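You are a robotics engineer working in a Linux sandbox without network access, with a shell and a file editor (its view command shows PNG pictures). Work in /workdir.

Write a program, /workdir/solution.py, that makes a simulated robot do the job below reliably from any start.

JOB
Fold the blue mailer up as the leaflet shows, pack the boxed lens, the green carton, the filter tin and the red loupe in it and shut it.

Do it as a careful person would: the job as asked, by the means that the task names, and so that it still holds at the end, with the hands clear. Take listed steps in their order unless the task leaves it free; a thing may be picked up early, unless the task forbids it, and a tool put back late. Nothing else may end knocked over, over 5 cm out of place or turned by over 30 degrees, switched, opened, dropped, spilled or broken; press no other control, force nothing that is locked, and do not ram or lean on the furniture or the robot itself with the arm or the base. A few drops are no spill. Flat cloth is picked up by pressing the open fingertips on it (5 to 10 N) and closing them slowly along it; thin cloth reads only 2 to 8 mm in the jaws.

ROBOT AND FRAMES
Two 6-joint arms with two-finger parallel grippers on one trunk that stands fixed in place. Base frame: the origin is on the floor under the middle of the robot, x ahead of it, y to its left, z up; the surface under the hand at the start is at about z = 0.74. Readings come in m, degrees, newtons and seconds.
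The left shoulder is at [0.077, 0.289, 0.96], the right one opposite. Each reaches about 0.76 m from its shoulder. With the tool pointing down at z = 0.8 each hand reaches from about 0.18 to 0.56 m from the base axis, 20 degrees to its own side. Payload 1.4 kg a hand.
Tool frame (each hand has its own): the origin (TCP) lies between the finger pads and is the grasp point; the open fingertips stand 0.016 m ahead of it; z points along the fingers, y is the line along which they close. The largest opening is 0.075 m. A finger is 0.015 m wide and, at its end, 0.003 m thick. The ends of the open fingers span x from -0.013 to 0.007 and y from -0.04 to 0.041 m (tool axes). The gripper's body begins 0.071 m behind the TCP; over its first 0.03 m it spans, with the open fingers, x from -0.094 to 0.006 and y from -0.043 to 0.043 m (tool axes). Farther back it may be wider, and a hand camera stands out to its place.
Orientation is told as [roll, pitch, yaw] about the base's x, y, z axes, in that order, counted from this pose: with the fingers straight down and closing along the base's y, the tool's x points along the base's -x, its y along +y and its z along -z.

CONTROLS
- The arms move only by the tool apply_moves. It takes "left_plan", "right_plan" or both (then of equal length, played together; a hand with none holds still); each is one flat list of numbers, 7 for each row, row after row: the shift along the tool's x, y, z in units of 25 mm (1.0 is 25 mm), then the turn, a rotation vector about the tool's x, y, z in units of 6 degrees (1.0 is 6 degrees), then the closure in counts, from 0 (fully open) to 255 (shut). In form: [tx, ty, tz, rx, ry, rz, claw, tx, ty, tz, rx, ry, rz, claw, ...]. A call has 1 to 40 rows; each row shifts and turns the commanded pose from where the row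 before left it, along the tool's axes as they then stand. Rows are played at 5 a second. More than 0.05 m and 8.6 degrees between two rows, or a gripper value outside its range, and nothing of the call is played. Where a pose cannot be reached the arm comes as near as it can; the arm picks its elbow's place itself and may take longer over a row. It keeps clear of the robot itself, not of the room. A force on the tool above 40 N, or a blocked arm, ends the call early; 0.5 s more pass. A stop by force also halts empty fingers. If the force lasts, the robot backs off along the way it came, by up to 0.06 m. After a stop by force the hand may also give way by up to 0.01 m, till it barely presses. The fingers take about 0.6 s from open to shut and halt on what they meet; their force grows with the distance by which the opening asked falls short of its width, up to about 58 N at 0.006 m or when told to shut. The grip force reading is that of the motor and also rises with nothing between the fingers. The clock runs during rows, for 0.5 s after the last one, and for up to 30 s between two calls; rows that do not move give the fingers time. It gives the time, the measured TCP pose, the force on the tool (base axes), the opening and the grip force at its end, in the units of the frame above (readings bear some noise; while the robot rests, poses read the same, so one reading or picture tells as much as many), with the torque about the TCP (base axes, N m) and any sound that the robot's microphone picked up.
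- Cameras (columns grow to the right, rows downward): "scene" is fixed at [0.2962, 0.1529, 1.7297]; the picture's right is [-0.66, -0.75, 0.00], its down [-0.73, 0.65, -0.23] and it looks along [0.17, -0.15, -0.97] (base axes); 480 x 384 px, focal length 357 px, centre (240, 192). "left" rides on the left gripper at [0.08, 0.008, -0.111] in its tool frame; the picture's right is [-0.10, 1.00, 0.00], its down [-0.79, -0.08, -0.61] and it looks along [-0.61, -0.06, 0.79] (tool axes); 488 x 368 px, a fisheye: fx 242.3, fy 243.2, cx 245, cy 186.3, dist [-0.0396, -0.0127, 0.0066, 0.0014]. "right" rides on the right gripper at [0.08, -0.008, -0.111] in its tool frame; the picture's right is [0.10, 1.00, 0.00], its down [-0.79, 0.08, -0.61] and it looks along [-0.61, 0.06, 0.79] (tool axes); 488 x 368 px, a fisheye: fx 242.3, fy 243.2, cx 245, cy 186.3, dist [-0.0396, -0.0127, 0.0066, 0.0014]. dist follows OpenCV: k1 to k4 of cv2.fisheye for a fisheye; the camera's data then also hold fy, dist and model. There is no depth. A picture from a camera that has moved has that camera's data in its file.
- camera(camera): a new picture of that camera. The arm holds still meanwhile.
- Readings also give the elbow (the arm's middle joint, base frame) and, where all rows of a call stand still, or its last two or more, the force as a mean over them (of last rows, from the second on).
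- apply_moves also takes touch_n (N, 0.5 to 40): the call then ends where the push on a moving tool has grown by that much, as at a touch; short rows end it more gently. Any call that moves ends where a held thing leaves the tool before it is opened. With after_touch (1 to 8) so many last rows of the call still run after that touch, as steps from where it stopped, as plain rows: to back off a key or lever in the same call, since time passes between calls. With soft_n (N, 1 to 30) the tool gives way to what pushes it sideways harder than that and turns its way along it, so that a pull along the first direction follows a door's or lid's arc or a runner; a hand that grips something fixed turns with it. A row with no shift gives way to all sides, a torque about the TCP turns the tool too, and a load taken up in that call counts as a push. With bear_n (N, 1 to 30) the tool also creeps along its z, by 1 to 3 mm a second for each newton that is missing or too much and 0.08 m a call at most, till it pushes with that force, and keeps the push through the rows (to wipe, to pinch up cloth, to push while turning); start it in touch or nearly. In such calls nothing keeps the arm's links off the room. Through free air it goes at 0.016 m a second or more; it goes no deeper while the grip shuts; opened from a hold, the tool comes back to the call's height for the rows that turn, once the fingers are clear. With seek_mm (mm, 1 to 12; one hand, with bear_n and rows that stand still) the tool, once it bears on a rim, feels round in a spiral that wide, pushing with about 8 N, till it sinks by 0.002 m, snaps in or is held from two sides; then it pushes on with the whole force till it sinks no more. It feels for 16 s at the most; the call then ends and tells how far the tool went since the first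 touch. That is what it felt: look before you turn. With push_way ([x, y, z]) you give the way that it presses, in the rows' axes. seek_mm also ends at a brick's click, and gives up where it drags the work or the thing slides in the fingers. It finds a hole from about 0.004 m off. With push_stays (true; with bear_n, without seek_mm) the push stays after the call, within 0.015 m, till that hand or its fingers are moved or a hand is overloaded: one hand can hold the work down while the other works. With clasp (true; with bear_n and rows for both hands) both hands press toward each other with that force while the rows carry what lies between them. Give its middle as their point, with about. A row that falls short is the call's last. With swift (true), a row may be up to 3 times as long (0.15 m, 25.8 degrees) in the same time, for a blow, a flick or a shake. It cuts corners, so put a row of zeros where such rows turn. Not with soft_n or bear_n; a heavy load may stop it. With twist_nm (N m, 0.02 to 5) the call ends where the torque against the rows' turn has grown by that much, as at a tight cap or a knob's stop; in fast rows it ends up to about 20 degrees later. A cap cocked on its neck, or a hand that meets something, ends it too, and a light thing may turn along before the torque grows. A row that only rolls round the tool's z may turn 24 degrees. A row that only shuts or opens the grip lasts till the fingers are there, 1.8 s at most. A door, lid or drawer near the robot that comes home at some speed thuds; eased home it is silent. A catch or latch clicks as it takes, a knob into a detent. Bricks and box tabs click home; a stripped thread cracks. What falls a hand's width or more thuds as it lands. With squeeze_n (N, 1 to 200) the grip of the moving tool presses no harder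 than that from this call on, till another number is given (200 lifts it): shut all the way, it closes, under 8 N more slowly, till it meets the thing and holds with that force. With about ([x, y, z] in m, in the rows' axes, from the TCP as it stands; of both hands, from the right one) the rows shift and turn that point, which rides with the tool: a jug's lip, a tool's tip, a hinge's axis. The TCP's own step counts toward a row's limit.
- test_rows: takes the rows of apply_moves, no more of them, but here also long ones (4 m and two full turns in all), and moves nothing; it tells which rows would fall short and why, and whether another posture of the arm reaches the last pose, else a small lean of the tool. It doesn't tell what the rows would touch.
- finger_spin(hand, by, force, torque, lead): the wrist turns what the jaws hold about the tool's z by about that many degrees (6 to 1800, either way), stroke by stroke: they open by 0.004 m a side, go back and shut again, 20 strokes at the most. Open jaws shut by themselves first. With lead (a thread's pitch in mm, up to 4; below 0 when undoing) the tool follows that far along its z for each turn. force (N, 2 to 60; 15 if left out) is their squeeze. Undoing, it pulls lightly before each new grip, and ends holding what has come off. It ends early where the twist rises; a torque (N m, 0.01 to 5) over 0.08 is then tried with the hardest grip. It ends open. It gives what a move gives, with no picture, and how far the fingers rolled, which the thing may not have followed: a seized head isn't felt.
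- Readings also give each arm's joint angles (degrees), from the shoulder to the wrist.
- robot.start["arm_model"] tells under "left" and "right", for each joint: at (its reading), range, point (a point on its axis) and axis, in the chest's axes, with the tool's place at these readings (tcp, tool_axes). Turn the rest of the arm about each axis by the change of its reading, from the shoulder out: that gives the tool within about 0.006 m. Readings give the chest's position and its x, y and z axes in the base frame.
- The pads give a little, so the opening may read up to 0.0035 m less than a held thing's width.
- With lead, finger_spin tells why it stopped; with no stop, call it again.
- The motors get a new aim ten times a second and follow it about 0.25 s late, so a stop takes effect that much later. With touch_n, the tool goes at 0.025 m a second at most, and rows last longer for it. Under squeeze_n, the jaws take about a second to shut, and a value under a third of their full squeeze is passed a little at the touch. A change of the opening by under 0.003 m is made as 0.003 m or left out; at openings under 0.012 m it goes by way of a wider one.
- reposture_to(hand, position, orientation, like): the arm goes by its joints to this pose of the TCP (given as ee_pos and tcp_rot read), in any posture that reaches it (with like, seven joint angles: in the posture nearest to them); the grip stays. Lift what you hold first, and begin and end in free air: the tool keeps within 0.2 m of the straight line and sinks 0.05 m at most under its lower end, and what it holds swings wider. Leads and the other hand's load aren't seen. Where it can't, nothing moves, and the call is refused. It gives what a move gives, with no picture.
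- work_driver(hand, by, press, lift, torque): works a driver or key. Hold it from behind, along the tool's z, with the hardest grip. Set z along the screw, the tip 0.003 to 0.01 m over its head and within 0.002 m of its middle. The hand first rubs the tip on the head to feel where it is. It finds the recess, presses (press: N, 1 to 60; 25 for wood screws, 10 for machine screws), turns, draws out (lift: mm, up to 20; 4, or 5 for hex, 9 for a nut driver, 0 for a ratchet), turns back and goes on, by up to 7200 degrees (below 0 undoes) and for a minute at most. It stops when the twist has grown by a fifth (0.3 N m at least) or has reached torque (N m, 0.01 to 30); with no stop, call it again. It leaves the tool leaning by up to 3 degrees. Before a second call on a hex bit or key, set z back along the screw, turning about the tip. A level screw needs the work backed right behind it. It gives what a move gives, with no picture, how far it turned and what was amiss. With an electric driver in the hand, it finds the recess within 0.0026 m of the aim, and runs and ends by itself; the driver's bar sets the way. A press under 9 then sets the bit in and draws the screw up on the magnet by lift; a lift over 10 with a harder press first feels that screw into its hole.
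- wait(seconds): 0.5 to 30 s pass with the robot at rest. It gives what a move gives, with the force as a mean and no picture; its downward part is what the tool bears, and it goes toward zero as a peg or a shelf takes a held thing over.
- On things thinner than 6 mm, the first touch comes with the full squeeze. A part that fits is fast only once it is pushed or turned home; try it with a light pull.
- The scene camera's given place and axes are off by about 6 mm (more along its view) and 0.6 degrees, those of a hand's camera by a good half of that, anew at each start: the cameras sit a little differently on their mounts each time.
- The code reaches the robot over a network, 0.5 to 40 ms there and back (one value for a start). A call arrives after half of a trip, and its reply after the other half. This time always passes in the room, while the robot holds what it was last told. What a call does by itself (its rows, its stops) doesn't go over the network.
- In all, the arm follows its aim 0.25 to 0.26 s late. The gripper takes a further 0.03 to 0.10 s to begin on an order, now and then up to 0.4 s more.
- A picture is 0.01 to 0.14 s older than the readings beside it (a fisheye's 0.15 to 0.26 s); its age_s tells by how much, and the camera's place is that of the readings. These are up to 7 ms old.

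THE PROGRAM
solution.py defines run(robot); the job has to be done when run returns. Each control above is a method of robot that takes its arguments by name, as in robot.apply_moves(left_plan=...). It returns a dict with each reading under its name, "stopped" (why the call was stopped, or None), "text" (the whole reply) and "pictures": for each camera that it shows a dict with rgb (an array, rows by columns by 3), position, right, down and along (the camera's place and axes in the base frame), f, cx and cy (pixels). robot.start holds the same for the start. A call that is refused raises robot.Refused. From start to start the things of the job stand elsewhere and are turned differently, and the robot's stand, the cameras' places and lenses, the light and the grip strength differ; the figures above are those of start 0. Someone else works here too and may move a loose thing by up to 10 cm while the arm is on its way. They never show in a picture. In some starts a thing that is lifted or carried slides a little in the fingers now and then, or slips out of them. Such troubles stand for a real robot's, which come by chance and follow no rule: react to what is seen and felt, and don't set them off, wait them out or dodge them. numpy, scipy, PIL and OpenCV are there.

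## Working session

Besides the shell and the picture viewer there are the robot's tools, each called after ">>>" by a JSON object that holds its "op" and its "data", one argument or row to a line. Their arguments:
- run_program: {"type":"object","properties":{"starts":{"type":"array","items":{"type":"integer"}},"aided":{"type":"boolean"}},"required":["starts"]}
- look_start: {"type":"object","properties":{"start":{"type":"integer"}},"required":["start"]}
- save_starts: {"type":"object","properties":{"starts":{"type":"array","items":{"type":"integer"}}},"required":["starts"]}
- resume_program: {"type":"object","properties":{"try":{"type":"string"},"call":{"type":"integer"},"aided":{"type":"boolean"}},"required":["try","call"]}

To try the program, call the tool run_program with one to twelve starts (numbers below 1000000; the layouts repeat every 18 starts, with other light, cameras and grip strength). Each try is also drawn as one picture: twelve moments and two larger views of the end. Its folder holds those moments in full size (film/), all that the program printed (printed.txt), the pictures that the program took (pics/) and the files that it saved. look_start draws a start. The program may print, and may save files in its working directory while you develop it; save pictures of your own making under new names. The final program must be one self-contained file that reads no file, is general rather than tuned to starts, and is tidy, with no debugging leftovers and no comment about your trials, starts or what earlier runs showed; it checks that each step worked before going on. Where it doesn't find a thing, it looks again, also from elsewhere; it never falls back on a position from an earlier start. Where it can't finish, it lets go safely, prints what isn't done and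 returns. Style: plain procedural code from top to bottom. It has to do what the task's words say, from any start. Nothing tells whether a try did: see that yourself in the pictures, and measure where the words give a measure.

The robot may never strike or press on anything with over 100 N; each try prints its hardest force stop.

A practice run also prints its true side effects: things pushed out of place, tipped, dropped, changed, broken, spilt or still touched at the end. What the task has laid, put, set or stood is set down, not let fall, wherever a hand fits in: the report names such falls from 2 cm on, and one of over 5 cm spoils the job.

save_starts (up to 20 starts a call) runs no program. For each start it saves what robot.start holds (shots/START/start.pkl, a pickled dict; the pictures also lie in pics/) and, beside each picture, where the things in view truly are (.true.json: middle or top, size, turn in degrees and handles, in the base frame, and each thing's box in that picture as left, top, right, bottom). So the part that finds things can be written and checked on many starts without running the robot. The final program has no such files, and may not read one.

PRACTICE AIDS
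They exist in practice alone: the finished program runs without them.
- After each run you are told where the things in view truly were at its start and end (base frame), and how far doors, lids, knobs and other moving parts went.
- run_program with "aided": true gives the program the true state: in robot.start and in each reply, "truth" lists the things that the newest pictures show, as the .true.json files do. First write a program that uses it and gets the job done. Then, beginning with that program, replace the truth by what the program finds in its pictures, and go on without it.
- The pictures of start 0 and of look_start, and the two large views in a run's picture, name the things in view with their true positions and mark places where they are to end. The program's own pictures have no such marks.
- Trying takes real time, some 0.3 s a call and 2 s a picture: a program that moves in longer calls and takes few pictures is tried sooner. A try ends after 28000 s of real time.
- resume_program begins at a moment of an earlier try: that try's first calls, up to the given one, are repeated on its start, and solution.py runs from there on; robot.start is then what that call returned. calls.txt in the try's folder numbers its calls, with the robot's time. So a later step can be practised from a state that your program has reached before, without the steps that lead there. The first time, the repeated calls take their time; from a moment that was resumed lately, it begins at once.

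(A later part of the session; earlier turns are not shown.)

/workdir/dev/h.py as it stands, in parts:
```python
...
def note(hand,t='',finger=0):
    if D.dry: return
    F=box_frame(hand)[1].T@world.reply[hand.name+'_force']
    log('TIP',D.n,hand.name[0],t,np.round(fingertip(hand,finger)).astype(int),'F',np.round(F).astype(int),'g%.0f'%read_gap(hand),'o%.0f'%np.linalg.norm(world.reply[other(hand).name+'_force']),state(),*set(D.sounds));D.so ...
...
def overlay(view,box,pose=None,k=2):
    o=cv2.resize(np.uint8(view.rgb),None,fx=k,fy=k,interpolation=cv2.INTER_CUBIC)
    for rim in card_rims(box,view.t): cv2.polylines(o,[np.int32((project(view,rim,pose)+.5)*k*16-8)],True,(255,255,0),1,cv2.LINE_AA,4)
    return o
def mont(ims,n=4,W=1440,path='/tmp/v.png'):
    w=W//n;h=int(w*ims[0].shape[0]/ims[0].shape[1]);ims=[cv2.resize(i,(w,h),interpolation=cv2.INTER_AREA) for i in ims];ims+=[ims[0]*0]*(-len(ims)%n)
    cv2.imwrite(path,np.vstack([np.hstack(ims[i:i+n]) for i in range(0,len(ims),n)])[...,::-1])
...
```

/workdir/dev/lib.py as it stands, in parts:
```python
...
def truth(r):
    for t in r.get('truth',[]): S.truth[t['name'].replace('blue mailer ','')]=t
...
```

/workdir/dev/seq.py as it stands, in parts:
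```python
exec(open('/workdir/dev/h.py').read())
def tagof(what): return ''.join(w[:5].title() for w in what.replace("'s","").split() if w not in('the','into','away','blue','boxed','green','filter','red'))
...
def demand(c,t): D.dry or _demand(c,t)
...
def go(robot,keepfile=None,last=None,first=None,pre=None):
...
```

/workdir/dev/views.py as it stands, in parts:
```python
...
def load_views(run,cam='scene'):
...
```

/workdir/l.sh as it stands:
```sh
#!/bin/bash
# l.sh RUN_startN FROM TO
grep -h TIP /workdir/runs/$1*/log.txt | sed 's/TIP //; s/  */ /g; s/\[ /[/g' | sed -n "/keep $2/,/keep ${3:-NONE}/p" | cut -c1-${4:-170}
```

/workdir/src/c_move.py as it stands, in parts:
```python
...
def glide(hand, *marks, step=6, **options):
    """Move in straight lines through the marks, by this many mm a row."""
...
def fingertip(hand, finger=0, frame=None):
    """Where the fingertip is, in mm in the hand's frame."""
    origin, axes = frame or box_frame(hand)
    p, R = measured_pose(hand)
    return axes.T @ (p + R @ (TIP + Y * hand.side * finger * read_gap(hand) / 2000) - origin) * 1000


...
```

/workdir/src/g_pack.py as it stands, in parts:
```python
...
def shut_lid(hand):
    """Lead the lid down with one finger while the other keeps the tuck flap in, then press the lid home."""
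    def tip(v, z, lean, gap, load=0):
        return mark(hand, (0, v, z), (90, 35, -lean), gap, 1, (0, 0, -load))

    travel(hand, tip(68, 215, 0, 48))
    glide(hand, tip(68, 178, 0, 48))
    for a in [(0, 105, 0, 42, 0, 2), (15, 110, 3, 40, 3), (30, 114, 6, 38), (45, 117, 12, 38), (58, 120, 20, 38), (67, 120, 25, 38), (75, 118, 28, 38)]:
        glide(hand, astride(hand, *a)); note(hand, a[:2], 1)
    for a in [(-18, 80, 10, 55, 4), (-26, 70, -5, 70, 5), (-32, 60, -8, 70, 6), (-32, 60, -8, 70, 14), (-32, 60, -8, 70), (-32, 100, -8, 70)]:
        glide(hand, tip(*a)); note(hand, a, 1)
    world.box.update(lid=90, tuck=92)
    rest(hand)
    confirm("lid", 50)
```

```bash
cd /workdir && grep -a TIP runs/105_start5/log.txt | sed 's/TIP //; s/  */ /g; s/\[ /[/g' | cut -c1-190
```

```text
boxed lens 45.7 left 59.77569851220849 43
found close boxed lens 0.83 [0.512 0.405 330. ] err 2 3 0
643 l grip [396 85 9] F [0 0 0] g51 o1 front=90 back=90 tuck=84 fearR=90 bearR=90 outerR=90 topR=94 innerR=86 wingR=103 fearL=90 bearL=90 outerL=90 topL=90 innerL=89 wingL=103 X=420 Y=9 yaw=
644 l lifted [386 77 55] F [0 0 -1] g51 o1 
646 l set [30 30 14] F [1 -1 2] g51 o1 
647 l out [33 -21 110] F [0 0 -1] g58 o1 wingL=96
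seen 0.75 n1 x+0.2 y-1.6 yaw+0.9
== keep PackLens call 649 
items lens[33 24 13] -3 t0 carton[431 -50 8] 50 t0 tin[-407 24 7] -25 t0 loupe[-398 -49 11] -13 t0
green carton 45.7 left 50.77569851220849 43
found close green carton 0.84 [0.375 0.438 321. ] err 0 2 0
653 l grip [430 -45 8] F [1 0 1] g55 o1 
654 l lifted [423 -49 60] F [-1 -1 -1] g55 o0 
656 l set [-34 31 12] F [0 -1 1] g55 o1 wingR=93
657 l out [-31 -20 109] F [0 0 0] g62 o1 tuck=92 wingR=88
seen 0.66 n1 x+1.1 y-0.8 yaw+1.5 wingR+15(88)
== keep PackCarto call 659 
items lens[37 23 13] -6 t0 carton[-30 23 11] -2 t0 tin[-407 20 7] -25 t0 loupe[-397 -53 11] -13 t0
filter tin 46.96001250672898 right 0 27
found close filter tin 0.91 [0.457 -0.401 0. ] err 1 1 0
663 r grip [409 22 7] F [0 -1 0] g44 o1 
664 r lifted [406 6 54] F [-1 0 -1] g44 o1 
resync right 9 11
667 r set [-33 -20 13] F [0 -2 0] g44 o1 tuck=94
668 r out [-32 -30 111] F [1 0 -1] g51 o1 tuck=74
seen 0.60 n2 x+0.7 y-0.9 yaw+1.1 wingR+15(88)
== keep PackTin call 670 
items lens[37 23 13] -6 t0 carton[-30 23 11] -2 t0 tin[33 -26 10] -22 t0 loupe[-398 -50 11] -13 t0
red loupe 47.3 right -80 27
found close red loupe 0.86 [0.384 -0.394 0. ] err 1 -1 0
674 r grip [396 -52 5] F [-1 0 0] g36 o1 
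675 r lifted [388 -50 58] F [0 -1 0] g36 o1 
677 r set [31 -21 10] F [1 -1 0] g36 o1 tuck=95
678 r out [29 -30 111] F [-1 -1 0] g44 o0 tuck=74
seen 0.57 n2 x+2.6 y-1.4 yaw+1.9 wingR+15(88)
== keep PackLoupe call 680 
items lens[37 22 13] -6 t0 carton[-29 22 11] -3 t0 tin[33 -27 10] -23 t0 loupe[-28 -23 14] 67 t0
683 r (0, 105) [0 58 160] F [1 -1 1] g42 o1 tuck=113
684 r (15, 110) [-2 33 149] F [0 4 3] g40 o1 
685 r (30, 114) [-2 10 133] F [-2 1 5] g38 o1 
686 r (45, 117) [-2 -7 114] F [-1 1 3] g38 o1 tuck=111
687 r (58, 120) [0 -17 94] F [-1 0 2] g38 o1 tuck=110
688 r (67, 120) [-1 -21 84] F [-2 0 3] g38 o1 
689 r (75, 118) [0 -22 73] F [0 0 3] g38 o1 
690 r (-18, 80, 10, 55, 4) [4 -19 74] F [0 0 1] g55 o0 tuck=99
691 r (-26, 70, -5, 70, 5) [4 -16 67] F [1 0 3] g71 o1 
692 r (-32, 60, -8, 70, 6) [3 -18 59] F [0 0 4] g71 o0 tuck=95
693 r (-32, 60, -8, 70, 14) [4 -18 57] F [1 -1 13] g70 o1 
694 r (-32, 60, -8, 70) [0 -25 60] F [0 0 1] g70 o0 
695 r (-32, 100, -8, 70) [2 -31 100] F [0 0 -1] g70 o1 
seen 0.78 n1 x+0.8 y-0.0 yaw+0.1 wingR+14(89)
confirm lid -10
== keep ShutLid call 697 lid=91
items lens[36 23 13] -4 t0 carton[-31 25 11] -1 t0 tin[31 -26 10] -21 t0 loupe[-30 -20 14] 69 t0
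```

```bash
cd /workdir && cat > solution.py <<'E'
exec(open('/workdir/dev/seq.py').read())
def run(robot): go(robot)
E
python3 - <<'E'
import sys
sys.path.insert(0,'/workdir/dev');from ed import *
sub('src/g_pack.py','''    for a in [(-18, 80, 10, 55, 4), (-26, 70, -5, 70, 5), (-32, 60, -8, 70, 6), (-32, 60, -8, 70, 14), (-32, 60, -8, 70), (-32, 100, -8, 70)]:
        glide(hand, tip(*a)); note(hand, a, 1)
''','''    for a in [(-18, 80, 10, 55, 4), (-26, 70, -5, 70, 5), (-32, 60, -8, 70, 6), (-32, 60, -8, 70, 14)]:
        glide(hand, tip(*a)); note(hand, a, 1)
    demand(fingertip(hand, 1)[2] < 65, "the lid does not go down")
    glide(hand, tip(-32, 60, -8, 70), tip(-32, 100, -8, 70))
''')
E
cp -r src /tmp/src_bak_$(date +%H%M)
```

```text
(no output)
```

>>> {"op": "run_program", "data": {
  "starts": [18,19,20,21,22,24],
  "aided": true
}}

```text
start 18: the program ran to its end; ended at 1199 s after 573 calls; force stops 0; side effects: none; picture: runs/106_start18/film.png
truly, at the start (base frame, m): blue mailer middle [0.554, -0.024, 0.741], turned 78.0 degrees; boxed lens middle [0.384, 0.222, 0.753], turned -65.0 degrees; blue mailer inside top [0.55, -0.023, 0.743], turned 78.0 degrees; green carton middle [0.519, 0.338, 0.751], turned 26.0 degrees; filter tin middle [0.403, -0.342, 0.75], turned 164.0 degrees; red loupe middle [0.544, -0.312, 0.754], turned -17.0 degrees; blue mailer right lid wing middle [0.402, 0.113, 0.741], turned to 0.0 degrees (shut 90.0, open 0.0); blue mailer left back ear middle [0.446, -0.12, 0.741], turned to 0.0 degrees (shut 90.0, open 0.0); blue mailer left lid wing middle [0.361, -0.09, 0.741], turned to 0.0 degrees (shut 90.0, open 0.0); blue mailer left inner wall middle [0.516, -0.206, 0.741], turned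 to 0.0 degrees (shut 90.0, open 0.0); blue mailer right back ear middle [0.492, 0.107, 0.741], turned to 0.0 degrees (shut 90.0, open 0.0); blue mailer left wall top middle [0.523, -0.175, 0.741], turned to 0.0 degrees (shut 90.0, open 0.0); blue mailer tuck flap middle [0.302, 0.028, 0.741], turned to -0.0 degrees (shut 90.0, open 0.0); blue mailer lid middle [0.383, 0.011, 0.741], turned to -0.0 degrees (shut 90.0, open 0.0); blue mailer left outer wall middle [0.529, -0.144, 0.741], turned to -0.0 degrees (shut 90.0, open 0.0); blue mailer back wall middle [0.467, -0.006, 0.741], turned to -0.0 degrees (shut 90.0, open 0.0)
truly, at the end (base frame, m): blue mailer middle [0.376, -0.021, 0.741], turned -79.0 degrees; boxed lens middle [0.388, 0.396, 0.753], turned -31.0 degrees; blue mailer inside top [0.38, -0.02, 0.743], turned -79.0 degrees; green carton middle [0.519, 0.338, 0.751], turned 26.0 degrees; filter tin middle [0.377, -0.406, 0.75], turned -157.0 degrees; red loupe middle [0.555, -0.406, 0.754], turned -109.0 degrees; blue mailer left inner wall middle [0.34, 0.162, 0.743], turned to 0.2 degrees (shut 90.0, open 0.0); blue mailer left wall top middle [0.346, 0.131, 0.742], turned to 0.2 degrees (shut 90.0, open 0.0); blue mailer left lid wing middle [0.412, 0.091, 0.858], turned to -0.8 degrees (shut 90.0, open 0.0); blue mailer right wall top middle [0.393, -0.109, 0.8], turned to 85.1 degrees (shut 90.0, open 0.0); blue mailer right lid wing middle [0.451, -0.112, 0.858], turned to 0.9 degrees (shut 90.0, open 0.0); blue mailer right outer wall middle [0.393, -0.113, 0.771], turned to 89.5 degrees (shut 90.0, open 0.0); blue mailer left back ear middle [0.411, 0.104, 0.769], turned to -0.4 degrees (shut 90.0, open 0.0); blue mailer left outer wall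 middle [0.353, 0.099, 0.742], turned to 0.6 degrees (shut 90.0, open 0.0); blue mailer right inner wall middle [0.392, -0.106, 0.772], turned to 94.1 degrees (shut 90.0, open 0.0); blue mailer left front ear middle [0.281, 0.074, 0.769], turned to -37.3 degrees (shut 90.0, open 0.0)
truly, parts that move: blue mailer right lid wing turns from 90 (shut) to 0 (open) degrees: 0 at the start, 0 to 1.1 on the way, 0.9 at the end; blue mailer left back ear turns from 90 (shut) to 0 (open) degrees: 0 at the start, -0.4 to 0 on the way, -0.4 at the end; blue mailer left lid wing turns from 90 (shut) to 0 (open) degrees: 0 at the start, -0.8 to 7.9 on the way, -0.8 at the end; blue mailer left inner wall turns from 90 (shut) to 0 (open) degrees: 0 at the start, -0.1 to 0.2 on the way, 0.2 at the end; blue mailer right back ear turns from 90 (shut) to 0 (open) degrees: 0 at the start, -0.4 to 172 on the way, 89.5 at the end; blue mailer left wall top turns from 90 (shut) to 0 (open) degrees: 0 at the start, -0.1 to 0.2 on the way, 0.2 at the end; blue mailer tuck flap turns from 90 (shut) to 0 (open) degrees: -0 at the start, -0 to 172 on the way, 81.2 at the end; blue mailer lid turns from 90 (shut) to 0 (open) degrees: -0 at the start, -2.1 to 11.2 on the way, 0.4 at the end
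Trying to clear the red loupe away: the right arm was stopped: stopped in row 7 (right hand): the held thing left the tool; the commanded pose is now the measured one.
Trying to slide the mailer into place: a pose is out of the left arm's reach.
Trying to lock the right side: the tabs have not clicked into their slots.
Trying to lock the right side: the tabs have not clicked into their slots.
Trying to lock the right side: the tabs have not clicked into their slots.

start 19: the program ran to its end; ended at 554 s after 264 calls; force stops 0; side effects: none; picture: runs/106_start19/film.png
truly, at the start (base frame, m): blue mailer middle [0.426, 0.044, 0.741], turned 145.0 degrees; boxed lens middle [0.304, 0.465, 0.753], turned 174.0 degrees; blue mailer inside top [0.424, 0.041, 0.743], turned 145.0 degrees; green carton middle [0.387, 0.293, 0.751], turned -65.0 degrees; filter tin middle [0.238, -0.251, 0.75], turned 77.0 degrees; red loupe middle [0.368, -0.317, 0.754], turned 46.0 degrees; blue mailer lid middle [0.325, -0.098, 0.741], turned to -0.0 degrees (shut 90.0, open 0.0); blue mailer right front ear middle [0.382, 0.182, 0.741], turned to -0.0 degrees (shut 90.0, open 0.0); blue mailer back wall middle [0.375, -0.028, 0.741], turned to -0.0 degrees (shut 90.0, open 0.0); blue mailer tuck flap middle [0.277, -0.165, 0.741], turned to -0.0 degrees (shut 90.0, open 0.0); blue mailer right inner wall middle [0.274, 0.152, 0.741], turned to 0.0 degrees (shut 90.0, open 0.0); blue mailer right lid wing middle [0.24, -0.039, 0.741], turned to 0.0 degrees (shut 90.0, open 0.0); blue mailer right wall top middle [0.3, 0.134, 0.741], turned to 0.0 degrees (shut 90.0, open 0.0); blue mailer right outer wall middle [0.326, 0.115, 0.741], turned to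 -0.0 degrees (shut 90.0, open 0.0); blue mailer left lid wing middle [0.408, -0.159, 0.741], turned to 0.0 degrees (shut 90.0, open 0.0); blue mailer right back ear middle [0.281, 0.041, 0.741], turned to 0.0 degrees (shut 90.0, open 0.0)
truly, at the end (base frame, m): blue mailer middle [0.382, 0.028, 0.742], turned 179.0 degrees; boxed lens middle [0.304, 0.465, 0.753], turned 174.0 degrees; blue mailer inside top [0.382, 0.024, 0.743], turned 179.0 degrees; green carton middle [0.467, 0.388, 0.751], turned -62.0 degrees; filter tin middle [0.443, -0.409, 0.75], turned 161.0 degrees; red loupe middle [0.38, -0.407, 0.754], turned 104.0 degrees; blue mailer tuck flap middle [0.378, -0.229, 0.742], turned to 0.0 degrees (shut 90.0, open 0.0); blue mailer right lid wing middle [0.275, -0.146, 0.742], turned to 0.0 degrees (shut 90.0, open 0.0); blue mailer lid middle [0.379, -0.146, 0.742], turned to -0.0 degrees (shut 90.0, open 0.0); blue mailer right front ear middle [0.267, 0.117, 0.742], turned to 0.0 degrees (shut 90.0, open 0.0); blue mailer front wall middle [0.383, 0.116, 0.742], turned to 0.0 degrees (shut 90.0, open 0.0); blue mailer left lid wing middle [0.482, -0.149, 0.742], turned to -0.0 degrees (shut 90.0, open 0.0); blue mailer left front ear middle [0.499, 0.113, 0.742], turned to 0.0 degrees (shut 90.0, open 0.0); blue mailer right back ear middle [0.264, -0.056, 0.742], turned to 0.0 degrees (shut 90.0, open 0.0); blue mailer back wall middle [0.38, -0.06, 0.742], turned to -0.0 degrees (shut 90.0, open 0.0); blue mailer right outer wall middle [0.259, 0.03, 0.742], turned to -0.0 degrees (shut 90.0, open 0.0)
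truly, parts that move: blue mailer lid turns from 90 (shut) to 0 (open) degrees: -0 at the start, -0 to -0 on the way, -0 at the end; blue mailer right front ear turns from 90 (shut) to 0 (open) degrees: -0 at the start, -0 to -0 on the way, 0 at the end; blue mailer back wall turns from 90 (shut) to 0 (open) degrees: -0 at the start, -0 to -0 on the way, -0 at the end; blue mailer tuck flap turns from 90 (shut) to 0 (open) degrees: -0 at the start, -0 to -0 on the way, 0 at the end; blue mailer right inner wall turns from 90 (shut) to 0 (open) degrees: 0 at the start, 0 to 0 on the way, -0 at the end; blue mailer right lid wing turns from 90 (shut) to 0 (open) degrees: 0 at the start, 0 to 0 on the way, 0 at the end; blue mailer right wall top turns from 90 (shut) to 0 (open) degrees: 0 at the start, 0 to 0 on the way, 0 at the end; blue mailer right outer wall turns from 90 (shut) to 0 (open) degrees: -0 at the start, -0 to -0 on the way, -0 at the end
Trying to slide the mailer into place: the left arm fell short of a pose.
Trying to slide the mailer into place: the left arm fell short of a pose.
Trying to slide the mailer into place: the left arm fell short of a pose.
Trying to slide the mailer into place: the left arm fell short of a pose.
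Trying to slide the mailer into place: the left arm fell short of a pose.
Trying to slide the mailer into place: the left arm fell short of a pose.

start 20: the program ran to its end; ended at 392 s after 216 calls; force stops 0; side effects: none; picture: runs/106_start20/film.png
truly, at the start (base frame, m): blue mailer middle [0.338, -0.044, 0.741], turned -125.0 degrees; boxed lens middle [0.407, 0.303, 0.753], turned 112.0 degrees; blue mailer inside top [0.341, -0.046, 0.743], turned -125.0 degrees; green carton middle [0.207, 0.219, 0.751], turned -23.0 degrees; filter tin middle [0.294, -0.278, 0.75], turned -35.0 degrees; red loupe middle [0.27, -0.458, 0.754], turned -85.0 degrees; blue mailer right back ear middle [0.341, -0.189, 0.741], turned to 0.0 degrees (shut 90.0, open 0.0); blue mailer right wall top middle [0.248, -0.17, 0.741], turned to 0.0 degrees (shut 90.0, open 0.0); blue mailer right inner wall middle [0.23, -0.196, 0.741], turned to 0.0 degrees (shut 90.0, open 0.0); blue mailer right outer wall middle [0.267, -0.144, 0.741], turned to -0.0 degrees (shut 90.0, open 0.0); blue mailer right lid wing middle [0.421, -0.23, 0.741], turned to 0.0 degrees (shut 90.0, open 0.0); blue mailer back wall middle [0.41, -0.095, 0.741], turned to -0.0 degrees (shut 90.0, open 0.0); blue mailer front wall middle [0.266, 0.007, 0.741], turned to 0.0 degrees (shut 90.0, open 0.0); blue mailer left front ear middle [0.335, 0.101, 0.741], turned to -0.0 degrees (shut 90.0, open 0.0); blue mailer right front ear middle [0.2, -0.088, 0.741], turned to -0.0 degrees (shut 90.0, open 0.0); blue mailer lid middle [0.48, -0.145, 0.741], turned to -0.0 degrees (shut 90.0, open 0.0)
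truly, at the end (base frame, m): blue mailer middle [0.338, -0.044, 0.742], turned -125.0 degrees; boxed lens middle [0.388, 0.395, 0.753], turned -121.0 degrees; blue mailer inside top [0.341, -0.046, 0.743], turned -125.0 degrees; green carton middle [0.207, 0.219, 0.751], turned -23.0 degrees; filter tin middle [0.294, -0.278, 0.75], turned -35.0 degrees; red loupe middle [0.27, -0.458, 0.754], turned -85.0 degrees; blue mailer right inner wall middle [0.23, -0.196, 0.742], turned to -0.0 degrees (shut 90.0, open 0.0); blue mailer right lid wing middle [0.421, -0.23, 0.742], turned to 0.0 degrees (shut 90.0, open 0.0); blue mailer right back ear middle [0.341, -0.189, 0.742], turned to 0.0 degrees (shut 90.0, open 0.0); blue mailer left front ear middle [0.334, 0.101, 0.742], turned to 0.0 degrees (shut 90.0, open 0.0); blue mailer right wall top middle [0.248, -0.17, 0.742], turned to -0.0 degrees (shut 90.0, open 0.0); blue mailer right outer wall middle [0.267, -0.144, 0.742], turned to 0.0 degrees (shut 90.0, open 0.0); blue mailer left inner wall middle [0.446, 0.108, 0.742], turned to 0.0 degrees (shut 90.0, open 0.0); blue mailer left wall top middle [0.427, 0.082, 0.742], turned to -0.0 degrees (shut 90.0, open 0.0); blue mailer left outer wall middle [0.409, 0.056, 0.742], turned to 0.0 degrees (shut 90.0, open 0.0); blue mailer right front ear middle [0.2, -0.088, 0.742], turned to -0.0 degrees (shut 90.0, open 0.0)
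truly, parts that move: blue mailer right back ear turns from 90 (shut) to 0 (open) degrees: 0 at the start, 0 to 0 on the way, 0 at the end; blue mailer right wall top turns from 90 (shut) to 0 (open) degrees: 0 at the start, 0 to 0 on the way, -0 at the end; blue mailer right inner wall turns from 90 (shut) to 0 (open) degrees: 0 at the start, 0 to 0 on the way, -0 at the end; blue mailer right outer wall turns from 90 (shut) to 0 (open) degrees: -0 at the start, -0 to -0 on the way, 0 at the end; blue mailer right lid wing turns from 90 (shut) to 0 (open) degrees: 0 at the start, 0 to 0 on the way, 0 at the end; blue mailer back wall turns from 90 (shut) to 0 (open) degrees: -0 at the start, -0 to -0 on the way, -0 at the end; blue mailer front wall turns from 90 (shut) to 0 (open) degrees: 0 at the start, 0 to 0 on the way, 0 at the end; blue mailer left front ear turns from 90 (shut) to 0 (open) degrees: -0 at the start, -0 to -0 on the way, 0 at the end
Trying to clear the green carton away: the left arm fell short of a pose.
Trying to clear the green carton away: the left arm fell short of a pose.
Trying to clear the green carton away: the left arm fell short of a pose.
Trying to clear the green carton away: the left arm fell short of a pose.
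Trying to clear the green carton away: the left arm fell short of a pose.
Trying to clear the green carton away: the left arm fell short of a pose.

start 21: the program ran to its end; ended at 1244 s after 593 calls; force stops 0; side effects: none; picture: runs/106_start21/film.png
truly, at the start (base frame, m): blue mailer middle [0.401, 0.036, 0.741], turned -69.0 degrees; boxed lens middle [0.477, 0.282, 0.753], turned -70.0 degrees; blue mailer inside top [0.405, 0.037, 0.743], turned -69.0 degrees; green carton middle [0.352, 0.294, 0.751], turned 22.0 degrees; filter tin middle [0.354, -0.229, 0.75], turned 145.0 degrees; red loupe middle [0.66, -0.083, 0.754], turned -6.0 degrees; blue mailer left wall top middle [0.346, 0.18, 0.741], turned to 0.0 degrees (shut 90.0, open 0.0); blue mailer left outer wall middle [0.357, 0.15, 0.741], turned to -0.0 degrees (shut 90.0, open 0.0); blue mailer left inner wall middle [0.335, 0.21, 0.741], turned to 0.0 degrees (shut 90.0, open 0.0); blue mailer left back ear middle [0.441, 0.175, 0.741], turned to 0.0 degrees (shut 90.0, open 0.0); blue mailer left front ear middle [0.279, 0.113, 0.741], turned to -0.0 degrees (shut 90.0, open 0.0); blue mailer back wall middle [0.483, 0.067, 0.741], turned to -0.0 degrees (shut 90.0, open 0.0); blue mailer front wall middle [0.319, 0.005, 0.741], turned to 0.0 degrees (shut 90.0, open 0.0); blue mailer left lid wing middle [0.529, 0.195, 0.741], turned to 0.0 degrees (shut 90.0, open 0.0); blue mailer right front ear middle [0.361, -0.104, 0.741], turned to -0.0 degrees (shut 90.0, open 0.0); blue mailer lid middle [0.564, 0.098, 0.741], turned to -0.0 degrees (shut 90.0, open 0.0)
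truly, at the end (base frame, m): blue mailer middle [0.416, -0.014, 0.741], turned -69.0 degrees; boxed lens middle [0.442, 0.404, 0.753], turned 31.0 degrees; blue mailer inside top [0.42, -0.013, 0.743], turned -69.0 degrees; green carton middle [0.381, 0.405, 0.751], turned 92.0 degrees; filter tin middle [0.392, -0.396, 0.75], turned 85.0 degrees; red loupe middle [0.579, -0.394, 0.754], turned -125.0 degrees; blue mailer left inner wall middle [0.35, 0.161, 0.742], turned to -0.0 degrees (shut 90.0, open 0.0); blue mailer left wall top middle [0.361, 0.131, 0.742], turned to 0.0 degrees (shut 90.0, open 0.0); blue mailer right wall top middle [0.461, -0.134, 0.791], turned to 46.8 degrees (shut 90.0, open 0.0); blue mailer left lid wing middle [0.455, 0.111, 0.855], turned to 0.6 degrees (shut 90.0, open 0.0); blue mailer right front ear middle [0.414, -0.109, 0.772], turned to 92.9 degrees (shut 90.0, open 0.0); blue mailer right inner wall middle [0.452, -0.109, 0.805], turned to 58.3 degrees (shut 90.0, open 0.0); blue mailer left back ear middle [0.438, 0.118, 0.768], turned to 0.2 degrees (shut 90.0, open 0.0); blue mailer right outer wall middle [0.455, -0.118, 0.764], turned to 51.6 degrees (shut 90.0, open 0.0); blue mailer left outer wall middle [0.373, 0.101, 0.742], turned to 0.1 degrees (shut 90.0, open 0.0); blue mailer left front ear middle [0.304, 0.063, 0.768], turned to -36.2 degrees (shut 90.0, open 0.0)
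truly, parts that move: blue mailer left wall top turns from 90 (shut) to 0 (open) degrees: 0 at the start, -0.2 to 0.2 on the way, 0 at the end; blue mailer left outer wall turns from 90 (shut) to 0 (open) degrees: -0 at the start, -0 to 0.7 on the way, 0.1 at the end; blue mailer left inner wall turns from 90 (shut) to 0 (open) degrees: 0 at the start, -0.2 to 0 on the way, -0 at the end; blue mailer left back ear turns from 90 (shut) to 0 (open) degrees: 0 at the start, 0 to 0.2 on the way, 0.2 at the end; blue mailer left front ear turns from 90 (shut) to 0 (open) degrees: -0 at the start, -76.6 to -0 on the way, -36.2 at the end; blue mailer back wall turns from 90 (shut) to 0 (open) degrees: -0 at the start, -0.1 to 133.5 on the way, 72.9 at the end; blue mailer front wall turns from 90 (shut) to 0 (open) degrees: 0 at the start, 0 to 161.2 on the way, 84.4 at the end; blue mailer left lid wing turns from 90 (shut) to 0 (open) degrees: 0 at the start, -2 to 0.6 on the way, 0.6 at the end
Trying to slide the mailer into place: a pose is out of the right arm's reach.
Trying to lock the right side: the tabs have not clicked into their slots.
Trying to lock the right side: the inner wall does not go down.
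Trying to lock the right side: the inner wall does not go down.

start 22: the program ran to its end; ended at 1285 s after 632 calls; force stops 0; side effects: none; picture: runs/106_start22/film.png
truly, at the start (base frame, m): blue mailer middle [0.368, 0.029, 0.741], turned -2.0 degrees; boxed lens middle [0.557, 0.261, 0.753], turned -4.0 degrees; blue mailer inside top [0.368, 0.033, 0.743], turned -2.0 degrees; green carton middle [0.381, 0.359, 0.751], turned -169.0 degrees; filter tin middle [0.271, -0.317, 0.75], turned -48.0 degrees; red loupe middle [0.526, -0.381, 0.754], turned -46.0 degrees; blue mailer left back ear middle [0.255, 0.12, 0.741], turned to 0.0 degrees (shut 90.0, open 0.0); blue mailer back wall middle [0.371, 0.117, 0.741], turned to -0.0 degrees (shut 90.0, open 0.0); blue mailer left lid wing middle [0.271, 0.209, 0.741], turned to 0.0 degrees (shut 90.0, open 0.0); blue mailer left outer wall middle [0.245, 0.034, 0.741], turned to -0.0 degrees (shut 90.0, open 0.0); blue mailer lid middle [0.374, 0.204, 0.741], turned to -0.0 degrees (shut 90.0, open 0.0); blue mailer left wall top middle [0.213, 0.035, 0.741], turned to -0.0 degrees (shut 90.0, open 0.0); blue mailer front wall middle [0.364, -0.058, 0.741], turned to 0.0 degrees (shut 90.0, open 0.0); blue mailer left inner wall middle [0.181, 0.036, 0.741], turned to -0.0 degrees (shut 90.0, open 0.0); blue mailer left front ear middle [0.248, -0.053, 0.741], turned to -0.0 degrees (shut 90.0, open 0.0); blue mailer right front ear middle [0.48, -0.062, 0.741], turned to -0.0 degrees (shut 90.0, open 0.0)
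truly, at the end (base frame, m): blue mailer middle [0.439, 0.009, 0.741], turned -102.0 degrees; boxed lens middle [0.554, 0.412, 0.753], turned 62.0 degrees; blue mailer inside top [0.443, 0.008, 0.743], turned -102.0 degrees; green carton middle [0.43, 0.414, 0.751], turned -118.0 degrees; filter tin middle [0.406, -0.393, 0.75], turned -48.0 degrees; red loupe middle [0.526, -0.381, 0.754], turned -46.0 degrees; blue mailer right lid wing middle [0.471, -0.104, 0.858], turned to 1.4 degrees (shut 90.0, open 0.0); blue mailer right wall top middle [0.419, -0.079, 0.8], turned to 80.7 degrees (shut 90.0, open 0.0); blue mailer right outer wall middle [0.419, -0.083, 0.771], turned to 89.6 degrees (shut 90.0, open 0.0); blue mailer right inner wall middle [0.42, -0.076, 0.772], turned to 98.5 degrees (shut 90.0, open 0.0); blue mailer right back ear middle [0.451, -0.086, 0.769], turned to 89.5 degrees (shut 90.0, open 0.0); blue mailer left wall top middle [0.458, 0.097, 0.799], turned to 91.3 degrees (shut 90.0, open 0.0); blue mailer left lid wing middle [0.505, 0.097, 0.858], turned to 29.9 degrees (shut 90.0, open 0.0); blue mailer left outer wall middle [0.459, 0.1, 0.771], turned to 89.5 degrees (shut 90.0, open 0.0); blue mailer left inner wall middle [0.457, 0.093, 0.771], turned to 88.0 degrees (shut 90.0, open 0.0); blue mailer tuck flap middle [0.467, 0.002, 0.915], turned to 85.0 degrees (shut 90.0, open 0.0)
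truly, parts that move: blue mailer left back ear turns from 90 (shut) to 0 (open) degrees: 0 at the start, -0.1 to 172 on the way, 89.5 at the end; blue mailer back wall turns from 90 (shut) to 0 (open) degrees: -0 at the start, -0.1 to 132.6 on the way, 90.5 at the end; blue mailer left lid wing turns from 90 (shut) to 0 (open) degrees: 0 at the start, -1 to 65.9 on the way, 29.9 at the end; blue mailer left outer wall turns from 90 (shut) to 0 (open) degrees: -0 at the start, -0 to 90.6 on the way, 89.5 at the end; blue mailer lid turns from 90 (shut) to 0 (open) degrees: -0 at the start, -0.5 to 11.1 on the way, 1.4 at the end; blue mailer left wall top turns from 90 (shut) to 0 (open) degrees: -0 at the start, -0.2 to 99.4 on the way, 91.3 at the end; blue mailer front wall turns from 90 (shut) to 0 (open) degrees: 0 at the start, 0 to 161.3 on the way, 90.5 at the end; blue mailer left inner wall turns from 90 (shut) to 0 (open) degrees: -0 at the start, -0.1 to 96.6 on the way, 88 at the end
Trying to fold the lid's wings: a wing has slipped off the finger.
Trying to fold the lid's wings: a wing has slipped off the finger.
Trying to fold the lid's wings: a pose is out of the left arm's reach.

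start 24: the program ran to its end; ended at 664 s after 300 calls; force stops 0; side effects: none; picture: runs/106_start24/film.png
truly, at the start (base frame, m): blue mailer middle [0.503, -0.042, 0.741], turned 75.0 degrees; boxed lens middle [0.471, 0.365, 0.753], turned 113.0 degrees; blue mailer inside top [0.499, -0.041, 0.743], turned 75.0 degrees; green carton middle [0.317, 0.204, 0.751], turned -113.0 degrees; filter tin middle [0.487, -0.36, 0.75], turned -159.0 degrees; red loupe middle [0.326, -0.361, 0.754], turned -73.0 degrees; blue mailer right lid wing middle [0.36, 0.103, 0.741], turned to 0.0 degrees (shut 90.0, open 0.0); blue mailer lid middle [0.334, 0.003, 0.741], turned to -0.0 degrees (shut 90.0, open 0.0); blue mailer tuck flap middle [0.255, 0.025, 0.741], turned to -0.0 degrees (shut 90.0, open 0.0); blue mailer left lid wing middle [0.307, -0.096, 0.741], turned to 0.0 degrees (shut 90.0, open 0.0); blue mailer right back ear middle [0.449, 0.093, 0.741], turned to 0.0 degrees (shut 90.0, open 0.0); blue mailer left back ear middle [0.389, -0.131, 0.741], turned to 0.0 degrees (shut 90.0, open 0.0); blue mailer back wall middle [0.418, -0.019, 0.741], turned to -0.0 degrees (shut 90.0, open 0.0); blue mailer left wall top middle [0.463, -0.191, 0.741], turned to 0.0 degrees (shut 90.0, open 0.0); blue mailer left outer wall middle [0.471, -0.16, 0.741], turned to -0.0 degrees (shut 90.0, open 0.0); blue mailer left inner wall middle [0.455, -0.222, 0.741], turned to 0.0 degrees (shut 90.0, open 0.0)
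truly, at the end (base frame, m): blue mailer middle [0.392, -0.02, 0.742], turned -11.0 degrees; boxed lens middle [0.471, 0.365, 0.753], turned 113.0 degrees; blue mailer inside top [0.393, -0.017, 0.743], turned -11.0 degrees; green carton middle [0.59, 0.38, 0.751], turned 28.0 degrees; filter tin middle [0.487, -0.36, 0.75], turned -159.0 degrees; red loupe middle [0.326, -0.361, 0.754], turned -73.0 degrees; blue mailer tuck flap middle [0.439, 0.214, 0.766], turned to 73.8 degrees (shut 90.0, open 0.0); blue mailer left lid wing middle [0.326, 0.172, 0.742], turned to 0.1 degrees (shut 90.0, open 0.0); blue mailer lid middle [0.427, 0.151, 0.742], turned to 0.0 degrees (shut 90.0, open 0.0); blue mailer left back ear middle [0.296, 0.087, 0.742], turned to 0.1 degrees (shut 90.0, open 0.0); blue mailer back wall middle [0.41, 0.066, 0.742], turned to -0.0 degrees (shut 90.0, open 0.0); blue mailer right lid wing middle [0.528, 0.132, 0.742], turned to 0.1 degrees (shut 90.0, open 0.0); blue mailer left wall top middle [0.241, 0.01, 0.742], turned to -0.0 degrees (shut 90.0, open 0.0); blue mailer left outer wall middle [0.272, 0.004, 0.742], turned to 0.1 degrees (shut 90.0, open 0.0); blue mailer left inner wall middle [0.209, 0.016, 0.742], turned to 0.0 degrees (shut 90.0, open 0.0); blue mailer right back ear middle [0.523, 0.042, 0.742], turned to 0.4 degrees (shut 90.0, open 0.0)
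truly, parts that move: blue mailer right lid wing turns from 90 (shut) to 0 (open) degrees: 0 at the start, 0 to 0.1 on the way, 0.1 at the end; blue mailer lid turns from 90 (shut) to 0 (open) degrees: -0 at the start, -0 to 0.1 on the way, 0 at the end; blue mailer tuck flap turns from 90 (shut) to 0 (open) degrees: -0 at the start, -0 to 172 on the way, 73.8 at the end; blue mailer left lid wing turns from 90 (shut) to 0 (open) degrees: 0 at the start, 0 to 0.1 on the way, 0.1 at the end; blue mailer right back ear turns from 90 (shut) to 0 (open) degrees: 0 at the start, 0 to 0.4 on the way, 0.4 at the end; blue mailer left back ear turns from 90 (shut) to 0 (open) degrees: 0 at the start, 0 to 0.1 on the way, 0.1 at the end; blue mailer back wall turns from 90 (shut) to 0 (open) degrees: -0 at the start, -0 to -0 on the way, -0 at the end; blue mailer left wall top turns from 90 (shut) to 0 (open) degrees: 0 at the start, 0 to 0 on the way, -0 at the end
Trying to slide the mailer into place: a pose is out of the left arm's reach.
Trying to fold the tuck flap: the picture shows that the card is not folded.
Trying to fold the tuck flap: a crease does not give way.
Trying to fold the tuck flap: a crease does not give way.
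```

```bash
cd /workdir; cat > t.sh <<'E'
#!/bin/bash
# t.sh RUN_startN pattern [width]
grep -ah TIP /workdir/runs/$1*/log.txt | sed 's/TIP //; s/  */ /g; s/\[ /[/g' | grep -E "$2" | cut -c1-${3:-170}
E
chmod +x t.sh; for s in 18 21 22 24; do echo "#$s"; ./t.sh 106_start$s "^seen|^confirm|keep (Slide|Creas|Fold|Turn|Lock)|retry|gauge" 75 | sed -n '/gauge/p; /keep Slide/,$p' | sed 's/== keep //; s/call //; s/seen //' | awk '/^[A-Z]|retry/{printf "%s\n",$1" "$2;next}{printf "%s | ",$0}' ; done
```

```text
#18
gauge 6.3 9.3 yaw 1.17 far 0.705 | SlideMailePlace 228
0.95 n1 x+0.8 y+0.2 yaw+0.0 | CreasFrontWall 244
0.90 n1 x+0.4 y+0.1 yaw-0.0 | confirm tuck -1379 | FoldTuckFlap 281
0.92 n1 x+0.4 y-0.1 yaw-0.0 | confirm back -5345 | FoldBackWall 315
0.85 n1 x+0.6 y-0.2 yaw-0.0 | confirm front -1731 | FoldFrontWall 344
0.93 n1 x+0.2 y-0.1 yaw-0.1 | TurnMaile 351
0.93 n1 x+0.4 y-0.3 yaw-0.1 | confirm bearR -183 | FoldRightBackEar 375
0.92 n1 x+0.9 y-0.5 yaw-0.0 | confirm fearR -108 | FoldRightFrontEar 400
0.95 n1 x+0.6 y-0.6 yaw+0.0 | confirm outerR -344 | CreasRightSide 432
0.60 n1 x-0.3 y+0.1 yaw-0.1 | retry LockRightSide
0.60 n2 x-0.2 y+0.2 yaw-0.1 | 0.32 n2 x-5.0 y-0.0 yaw-2.0 back-4(91) | retry LockRightSide
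0.58 n2 x+1.0 y+0.4 yaw-0.0 back-4(91) | 0.41 n2 x-0.2 y+0.0 yaw-0.2 | retry LockRightSide
0.61 n1 x+2.1 y+0.8 yaw+0.4 | #21
gauge 0.8 -3.5 yaw -0.82 far 0.745 | SlideMailePlace 269
0.87 n1 x+0.3 y+0.1 yaw+0.1 | CreasFrontWall 285
0.87 n1 x+0.5 y-0.0 yaw+0.2 | confirm tuck -1034 | FoldTuckFlap 328
0.85 n1 x+0.5 y+0.1 yaw+0.0 | confirm back -4852 | FoldBackWall 362
0.83 n1 x+0.2 y-1.3 yaw+0.1 | confirm front -2487 | FoldFrontWall 389
0.75 n1 x+0.7 y-0.3 yaw+0.1 | TurnMaile 396
0.72 n1 x+1.0 y-0.5 yaw+0.1 bearR-70(160) | confirm bearR -279 | FoldRightBackEar 420
0.80 n1 x+0.6 y-0.1 yaw+0.1 front+5(85) | confirm fearR -97 | FoldRightFrontEar 445
0.76 n1 x+0.5 y-0.3 yaw-0.1 front+5(85) | confirm outerR -1165 | CreasRightSide 477
0.36 n2 x+9.6 y-0.5 yaw+2.7 front+5(85) back+11(76) outerR+39(51) topR | retry LockRightSide
0.35 n2 x+9.5 y-0.6 yaw+2.6 front+5(85) back+11(76) outerR+39(51) topR | retry LockRightSide
0.32 n2 x+10.0 y+1.9 yaw+3.1 front+5(85) back+11(77) outerR+49(41) top | retry LockRightSide
0.30 n2 x+10.1 y+1.0 yaw+2.9 front+6(84) back+15(73) lid-12(12) outerR | #22
gauge 0.1 -8.5 yaw -2.20 far 0.665 | SlideMailePlace 184
0.97 n1 x+0.3 y-0.6 yaw+0.0 | CreasFrontWall 204
0.95 n1 x+0.3 y-0.7 yaw-0.0 | confirm tuck -1079 | FoldTuckFlap 244
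0.94 n1 x-0.0 y-0.9 yaw-0.1 | confirm back -4500 | FoldBackWall 279
0.90 n1 x+0.2 y-0.9 yaw-0.0 | confirm front -1756 | FoldFrontWall 314
0.70 n1 x+0.8 y-0.3 yaw+0.1 | TurnMaile 321
0.69 n1 x+1.0 y-0.5 yaw+0.1 | confirm bearR -188 | FoldRightBackEar 342
0.68 n1 x+0.9 y-0.5 yaw+0.1 | confirm fearR -95 | FoldRightFrontEar 368
0.66 n1 x+0.7 y-0.5 yaw+0.2 | confirm outerR -553 | CreasRightSide 398
0.47 n2 x-2.8 y+0.1 yaw-0.7 | LockRightSide 445
0.62 n2 x+3.3 y-0.3 yaw+0.7 bearL-82(172) | confirm bearL -80 | FoldLeftBackEar 470
0.90 n1 x-0.6 y-0.6 yaw-0.1 | confirm fearL -71 | FoldLeftFrontEar 496
0.91 n1 x-0.6 y-0.5 yaw-0.3 | confirm outerL -825 | CreasLeftSide 526
0.56 n2 x-3.6 y-0.3 yaw+0.4 | LockLeftSide 563
retry FoldLidWings
0.50 n2 x+14.6 y-0.8 yaw+178.4 | retry FoldLidWings
0.49 n2 x+15.3 y-2.5 yaw-179.7 | retry FoldLidWings
0.53 n2 x+14.3 y-5.0 yaw+179.8 | #24
gauge -9.7 13.1 yaw 1.91 far 0.650 | SlideMailePlace 190
0.79 n1 x+0.3 y+0.6 yaw-0.0 | CreasFrontWall 207
0.79 n1 x+0.1 y+0.2 yaw-0.0 | confirm tuck 41 | retry FoldTuckFlap
0.78 n1 x+0.3 y+0.6 yaw-0.0 tuck-94(94) | retry FoldTuckFlap
0.68 n1 x+0.2 y+0.4 yaw-0.0 tuck-74(74) | retry FoldTuckFlap
0.68 n1 x+0.3 y+0.4 yaw-0.0 tuck-74(74) | 
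```

```bash
cd /workdir && cat > /tmp/t.py <<'E'
exec(open('/workdir/dev/views.py').read())
V=[v for v in load_views('106_start24') if v.tag=='FoldTuckFlap']
v=V[0];print(v.truth['tuck'])
o=overlay(v,v.truth,k=2);vo=cv2.resize(np.uint8(np.dstack([v.votes*127+128]*3)),None,fx=2,fy=2)
mont([o,vo],2,1400)
E
python3 /tmp/t.py
```

```text
93.8
```

View /tmp/v.png

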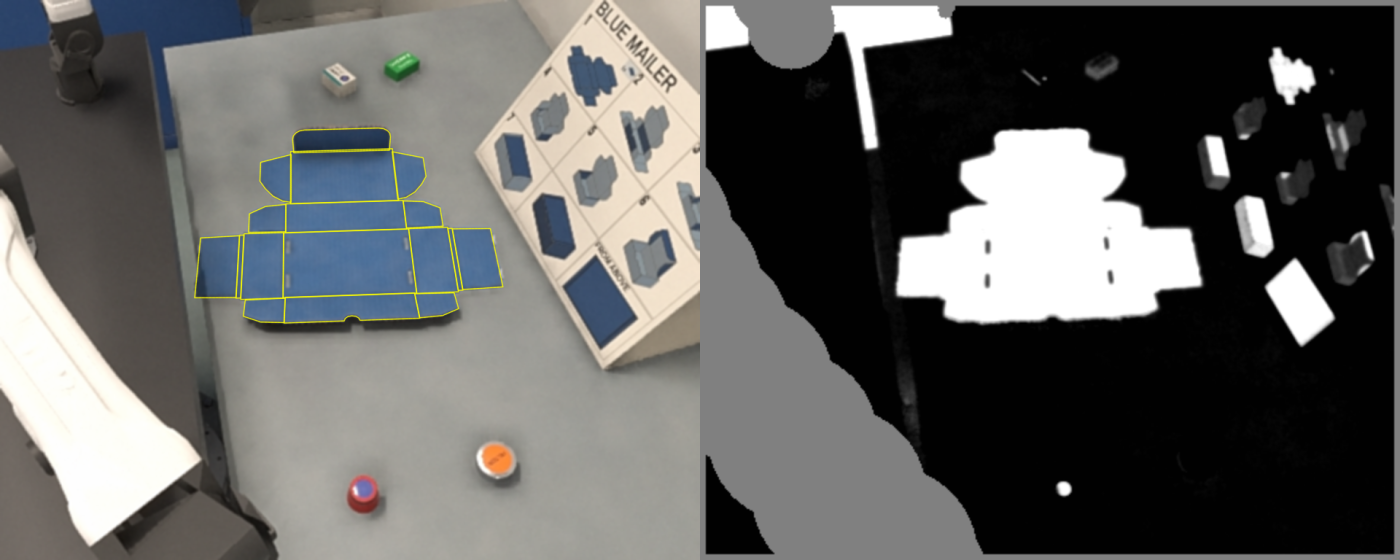

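```bash
cd /workdir && for s in 18 21 22; do echo "#$s"; ./l.sh 106_start$s CreasRightSide "Lock" 150 | sed '/retry/q' | sed 's/ F \[/ F[/; s/ o[0-9]* / /' | tail -n +3; done
```

```text
#18
447 r raised [98 -8 73] F[5 -1 1] g54 bearR=90 outerR=90 topR=14 innerR=4
448 r (92, 73) [90 -9 71] F[8 1 2] g54 lid=3 fearR=98 bearR=102 topR=39 innerR=8
449 r (89, 73) [79 -11 72] F[5 0 2] g55 bearR=103 topR=55
450 r (83, 69) [70 -12 63] F[2 0 3] g52 fearR=96 bearR=99 topR=79 innerR=10
451 r (78, 61) [72 -11 53] F[1 0 4] g45 fearR=94 bearR=90 topR=97 innerR=13
452 r (75, 65) [70 -10 62] F[0 1 0] g42 outerR=88 topR=86 innerR=7
453 r (60, 63) [59 -11 61] F[3 -1 2] g45 outerR=90
454 r (56, 48) [56 -14 45] F[2 -2 5] g45 topR=98 innerR=16
455 r (58, 38) [60 -14 34] F[0 1 1] g39 fearR=92 innerR=34
456 r (62, 28) [63 -9 24] F[-1 -1 2] g37 innerR=46
457 r (68, 22) [71 -3 17] F[0 -3 2] g28 innerR=58
458 r (76, 20) [78 -2 15] F[4 -11 14] g24 bearR=92 topR=90 innerR=72
461 r palm [101 7 15] F[0 -7 6] g21 bearR=90 topR=81 innerR=85 X=382 yaw=-89
462 r eased [103 9 7] F[0 -1 0] g14 fearR=90 topR=70 innerR=109
463 r pressed [103 8 4] F[0 -4 5] g14 
464 r eased [102 9 4] F[0 -2 3] g14 
465 r pressed [103 9 4] F[0 -4 4] g14 
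466 r eased [102 8 4] F[-1 -3 2] g14 
467 r pressed [103 8 4] F[1 -4 5] g14 
468 r eased [103 9 4] F[0 -2 2] g14 
469 r pressed [103 8 4] F[1 -5 8] g14 
470 r eased [103 9 5] F[0 -1 2] g14 topR=76 innerR=104
471 r pressed [104 9 4] F[0 -4 5] g14 topR=78 innerR=101
seen 0.60 n1 x-0.3 y+0.1 yaw-0.1
retry LockRightSide call 478: the tabs have not clicked into their slots | demand:30 < demand:10 < close_side:345 l:[372. -78. 170.] g50 r:[355. -94. 
#21
491 r raised [98 -11 73] F[2 0 -1] g55 bearR=90 outerR=90 topR=14
492 r (92, 73) [91 -12 70] F[8 -1 3] g55 bearR=99 topR=36 innerR=7
493 r (89, 73) [88 -12 67] F[8 -1 4] g55 fearR=97 bearR=105 topR=55
494 r (83, 69) [78 -12 61] F[3 0 4] g52 bearR=101 topR=88
495 r (78, 61) [73 -14 53] F[1 1 7] g45 fearR=95 bearR=91 topR=92 innerR=24
496 r (75, 65) [73 -12 63] F[-1 1 1] g43 fearR=93 bearR=89 outerR=85 topR=83 innerR=14
497 r (60, 63) [59 -14 60] F[1 0 2] g45 outerR=90
498 r (56, 48) [56 -17 43] F[1 0 2] g43 topR=95 innerR=24
499 r (58, 38) [60 -17 31] F[0 1 3] g40 fearR=91 topR=99 innerR=38
500 r (62, 28) [66 -13 22] F[0 -3 3] g34 innerR=49
501 r (68, 22) [73 -6 14] F[1 -4 3] g28 innerR=59
ODD 502 stopped in row 2 (right hand): the held thing left the tool; the commanded pose is now the measured one
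504 r (76, 20) [81 7 14] F[2 -2 0] g22 fearR=89 outerR=89 topR=82 innerR=85
507 r palm [102 11 13] F[0 -6 5] g20 topR=77 innerR=91
ODD 508 stopped in row 4 (right hand): the held thing left the tool; the commanded pose is now the measured one
510 r eased [101 16 9] F[1 -2 3] g14 topR=70 innerR=106
511 r pressed [101 16 9] F[0 -3 5] g14 
512 r eased [100 17 9] F[0 0 1] g14 back=89
513 r pressed [100 18 9] F[0 -3 7] g14 
514 r eased [100 17 9] F[1 -1 0] g14 
515 r pressed [99 18 9] F[0 -1 4] g14 
516 r eased [99 18 9] F[0 0 2] g14 
517 r pressed [99 19 10] F[0 0 4] g14 
518 r eased [99 17 9] F[0 0 0] g14 
519 r pressed [99 18 9] F[0 -3 5] g14 
seen 0.36 n2 x+9.6 y-0.5 yaw+2.7 front+5(85) back+11(76) outerR+39(51) topR+38(52) innerR+29(61)
retry LockRightSide call 526: the tabs have not clicked into their slots | demand:30 < demand:10 < close_side:345 l:[377. -82. 174.] g50 r:[348. -160.
#22
413 r raised [95 -8 75] F[3 0 -1] g55 bearR=90 outerR=90 topR=13 innerR=3
414 r (92, 73) [89 -8 72] F[8 -1 4] g54 fearR=103 bearR=102 topR=31 innerR=8
415 r (89, 73) [84 -9 69] F[6 0 2] g54 fearR=106 bearR=105 topR=50
416 r (83, 69) [75 -10 61] F[2 0 4] g52 fearR=99 bearR=99 topR=87
417 r (78, 61) [73 -11 55] F[0 0 7] g46 fearR=94 bearR=90 topR=95 innerR=14
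418 r (75, 65) [72 -10 62] F[1 0 1] g42 outerR=87 topR=88 innerR=7
419 r (60, 63) [57 -13 61] F[1 0 1] g46 outerR=90 topR=85
420 r (56, 48) [52 -15 47] F[0 0 3] g46 topR=97 innerR=15
421 r (58, 38) [59 -18 29] F[-1 -1 2] g40 fearR=93 innerR=40
422 r (62, 28) [66 -12 20] F[1 -2 2] g34 innerR=50
423 r (68, 22) [72 -5 15] F[1 -3 3] g29 innerR=59
ODD 424 stopped in row 2 (right hand): the held thing left the tool; the commanded pose is now the measured one
ODD 425 stopped in row 1 (right hand): the held thing left the tool; the commanded pose is now the measured one
427 r (76, 20) [81 7 15] F[2 -2 1] g22 fearR=89 outerR=89 topR=81 innerR=86
430 r palm [101 11 15] F[-1 -4 2] g19 topR=78 innerR=90 X=408
431 r eased [102 9 5] F[0 0 2] g14 lid=7 topR=69 innerR=109
432 r pressed [103 8 5] F[1 -4 6] g14 
433 r eased [102 8 5] F[1 -2 2] g14 innerR=107
434 r pressed [102 8 5] F[-1 -5 4] g14 
435 r eased [102 10 6] F[-2 -2 4] g14 innerR=109
436 r pressed [104 8 5] F[0 -6 6] g14 
437 r eased [104 9 5] F[0 -2 2] g14 topR=75 innerR=104
438 r pressed [104 9 5] F[1 -5 5] g14 topR=81 innerR=99 click, click heard: click, click
seen 0.47 n2 x-2.8 y+0.1 yaw-0.7
== keep LockRightSide call 445 lid=4
```

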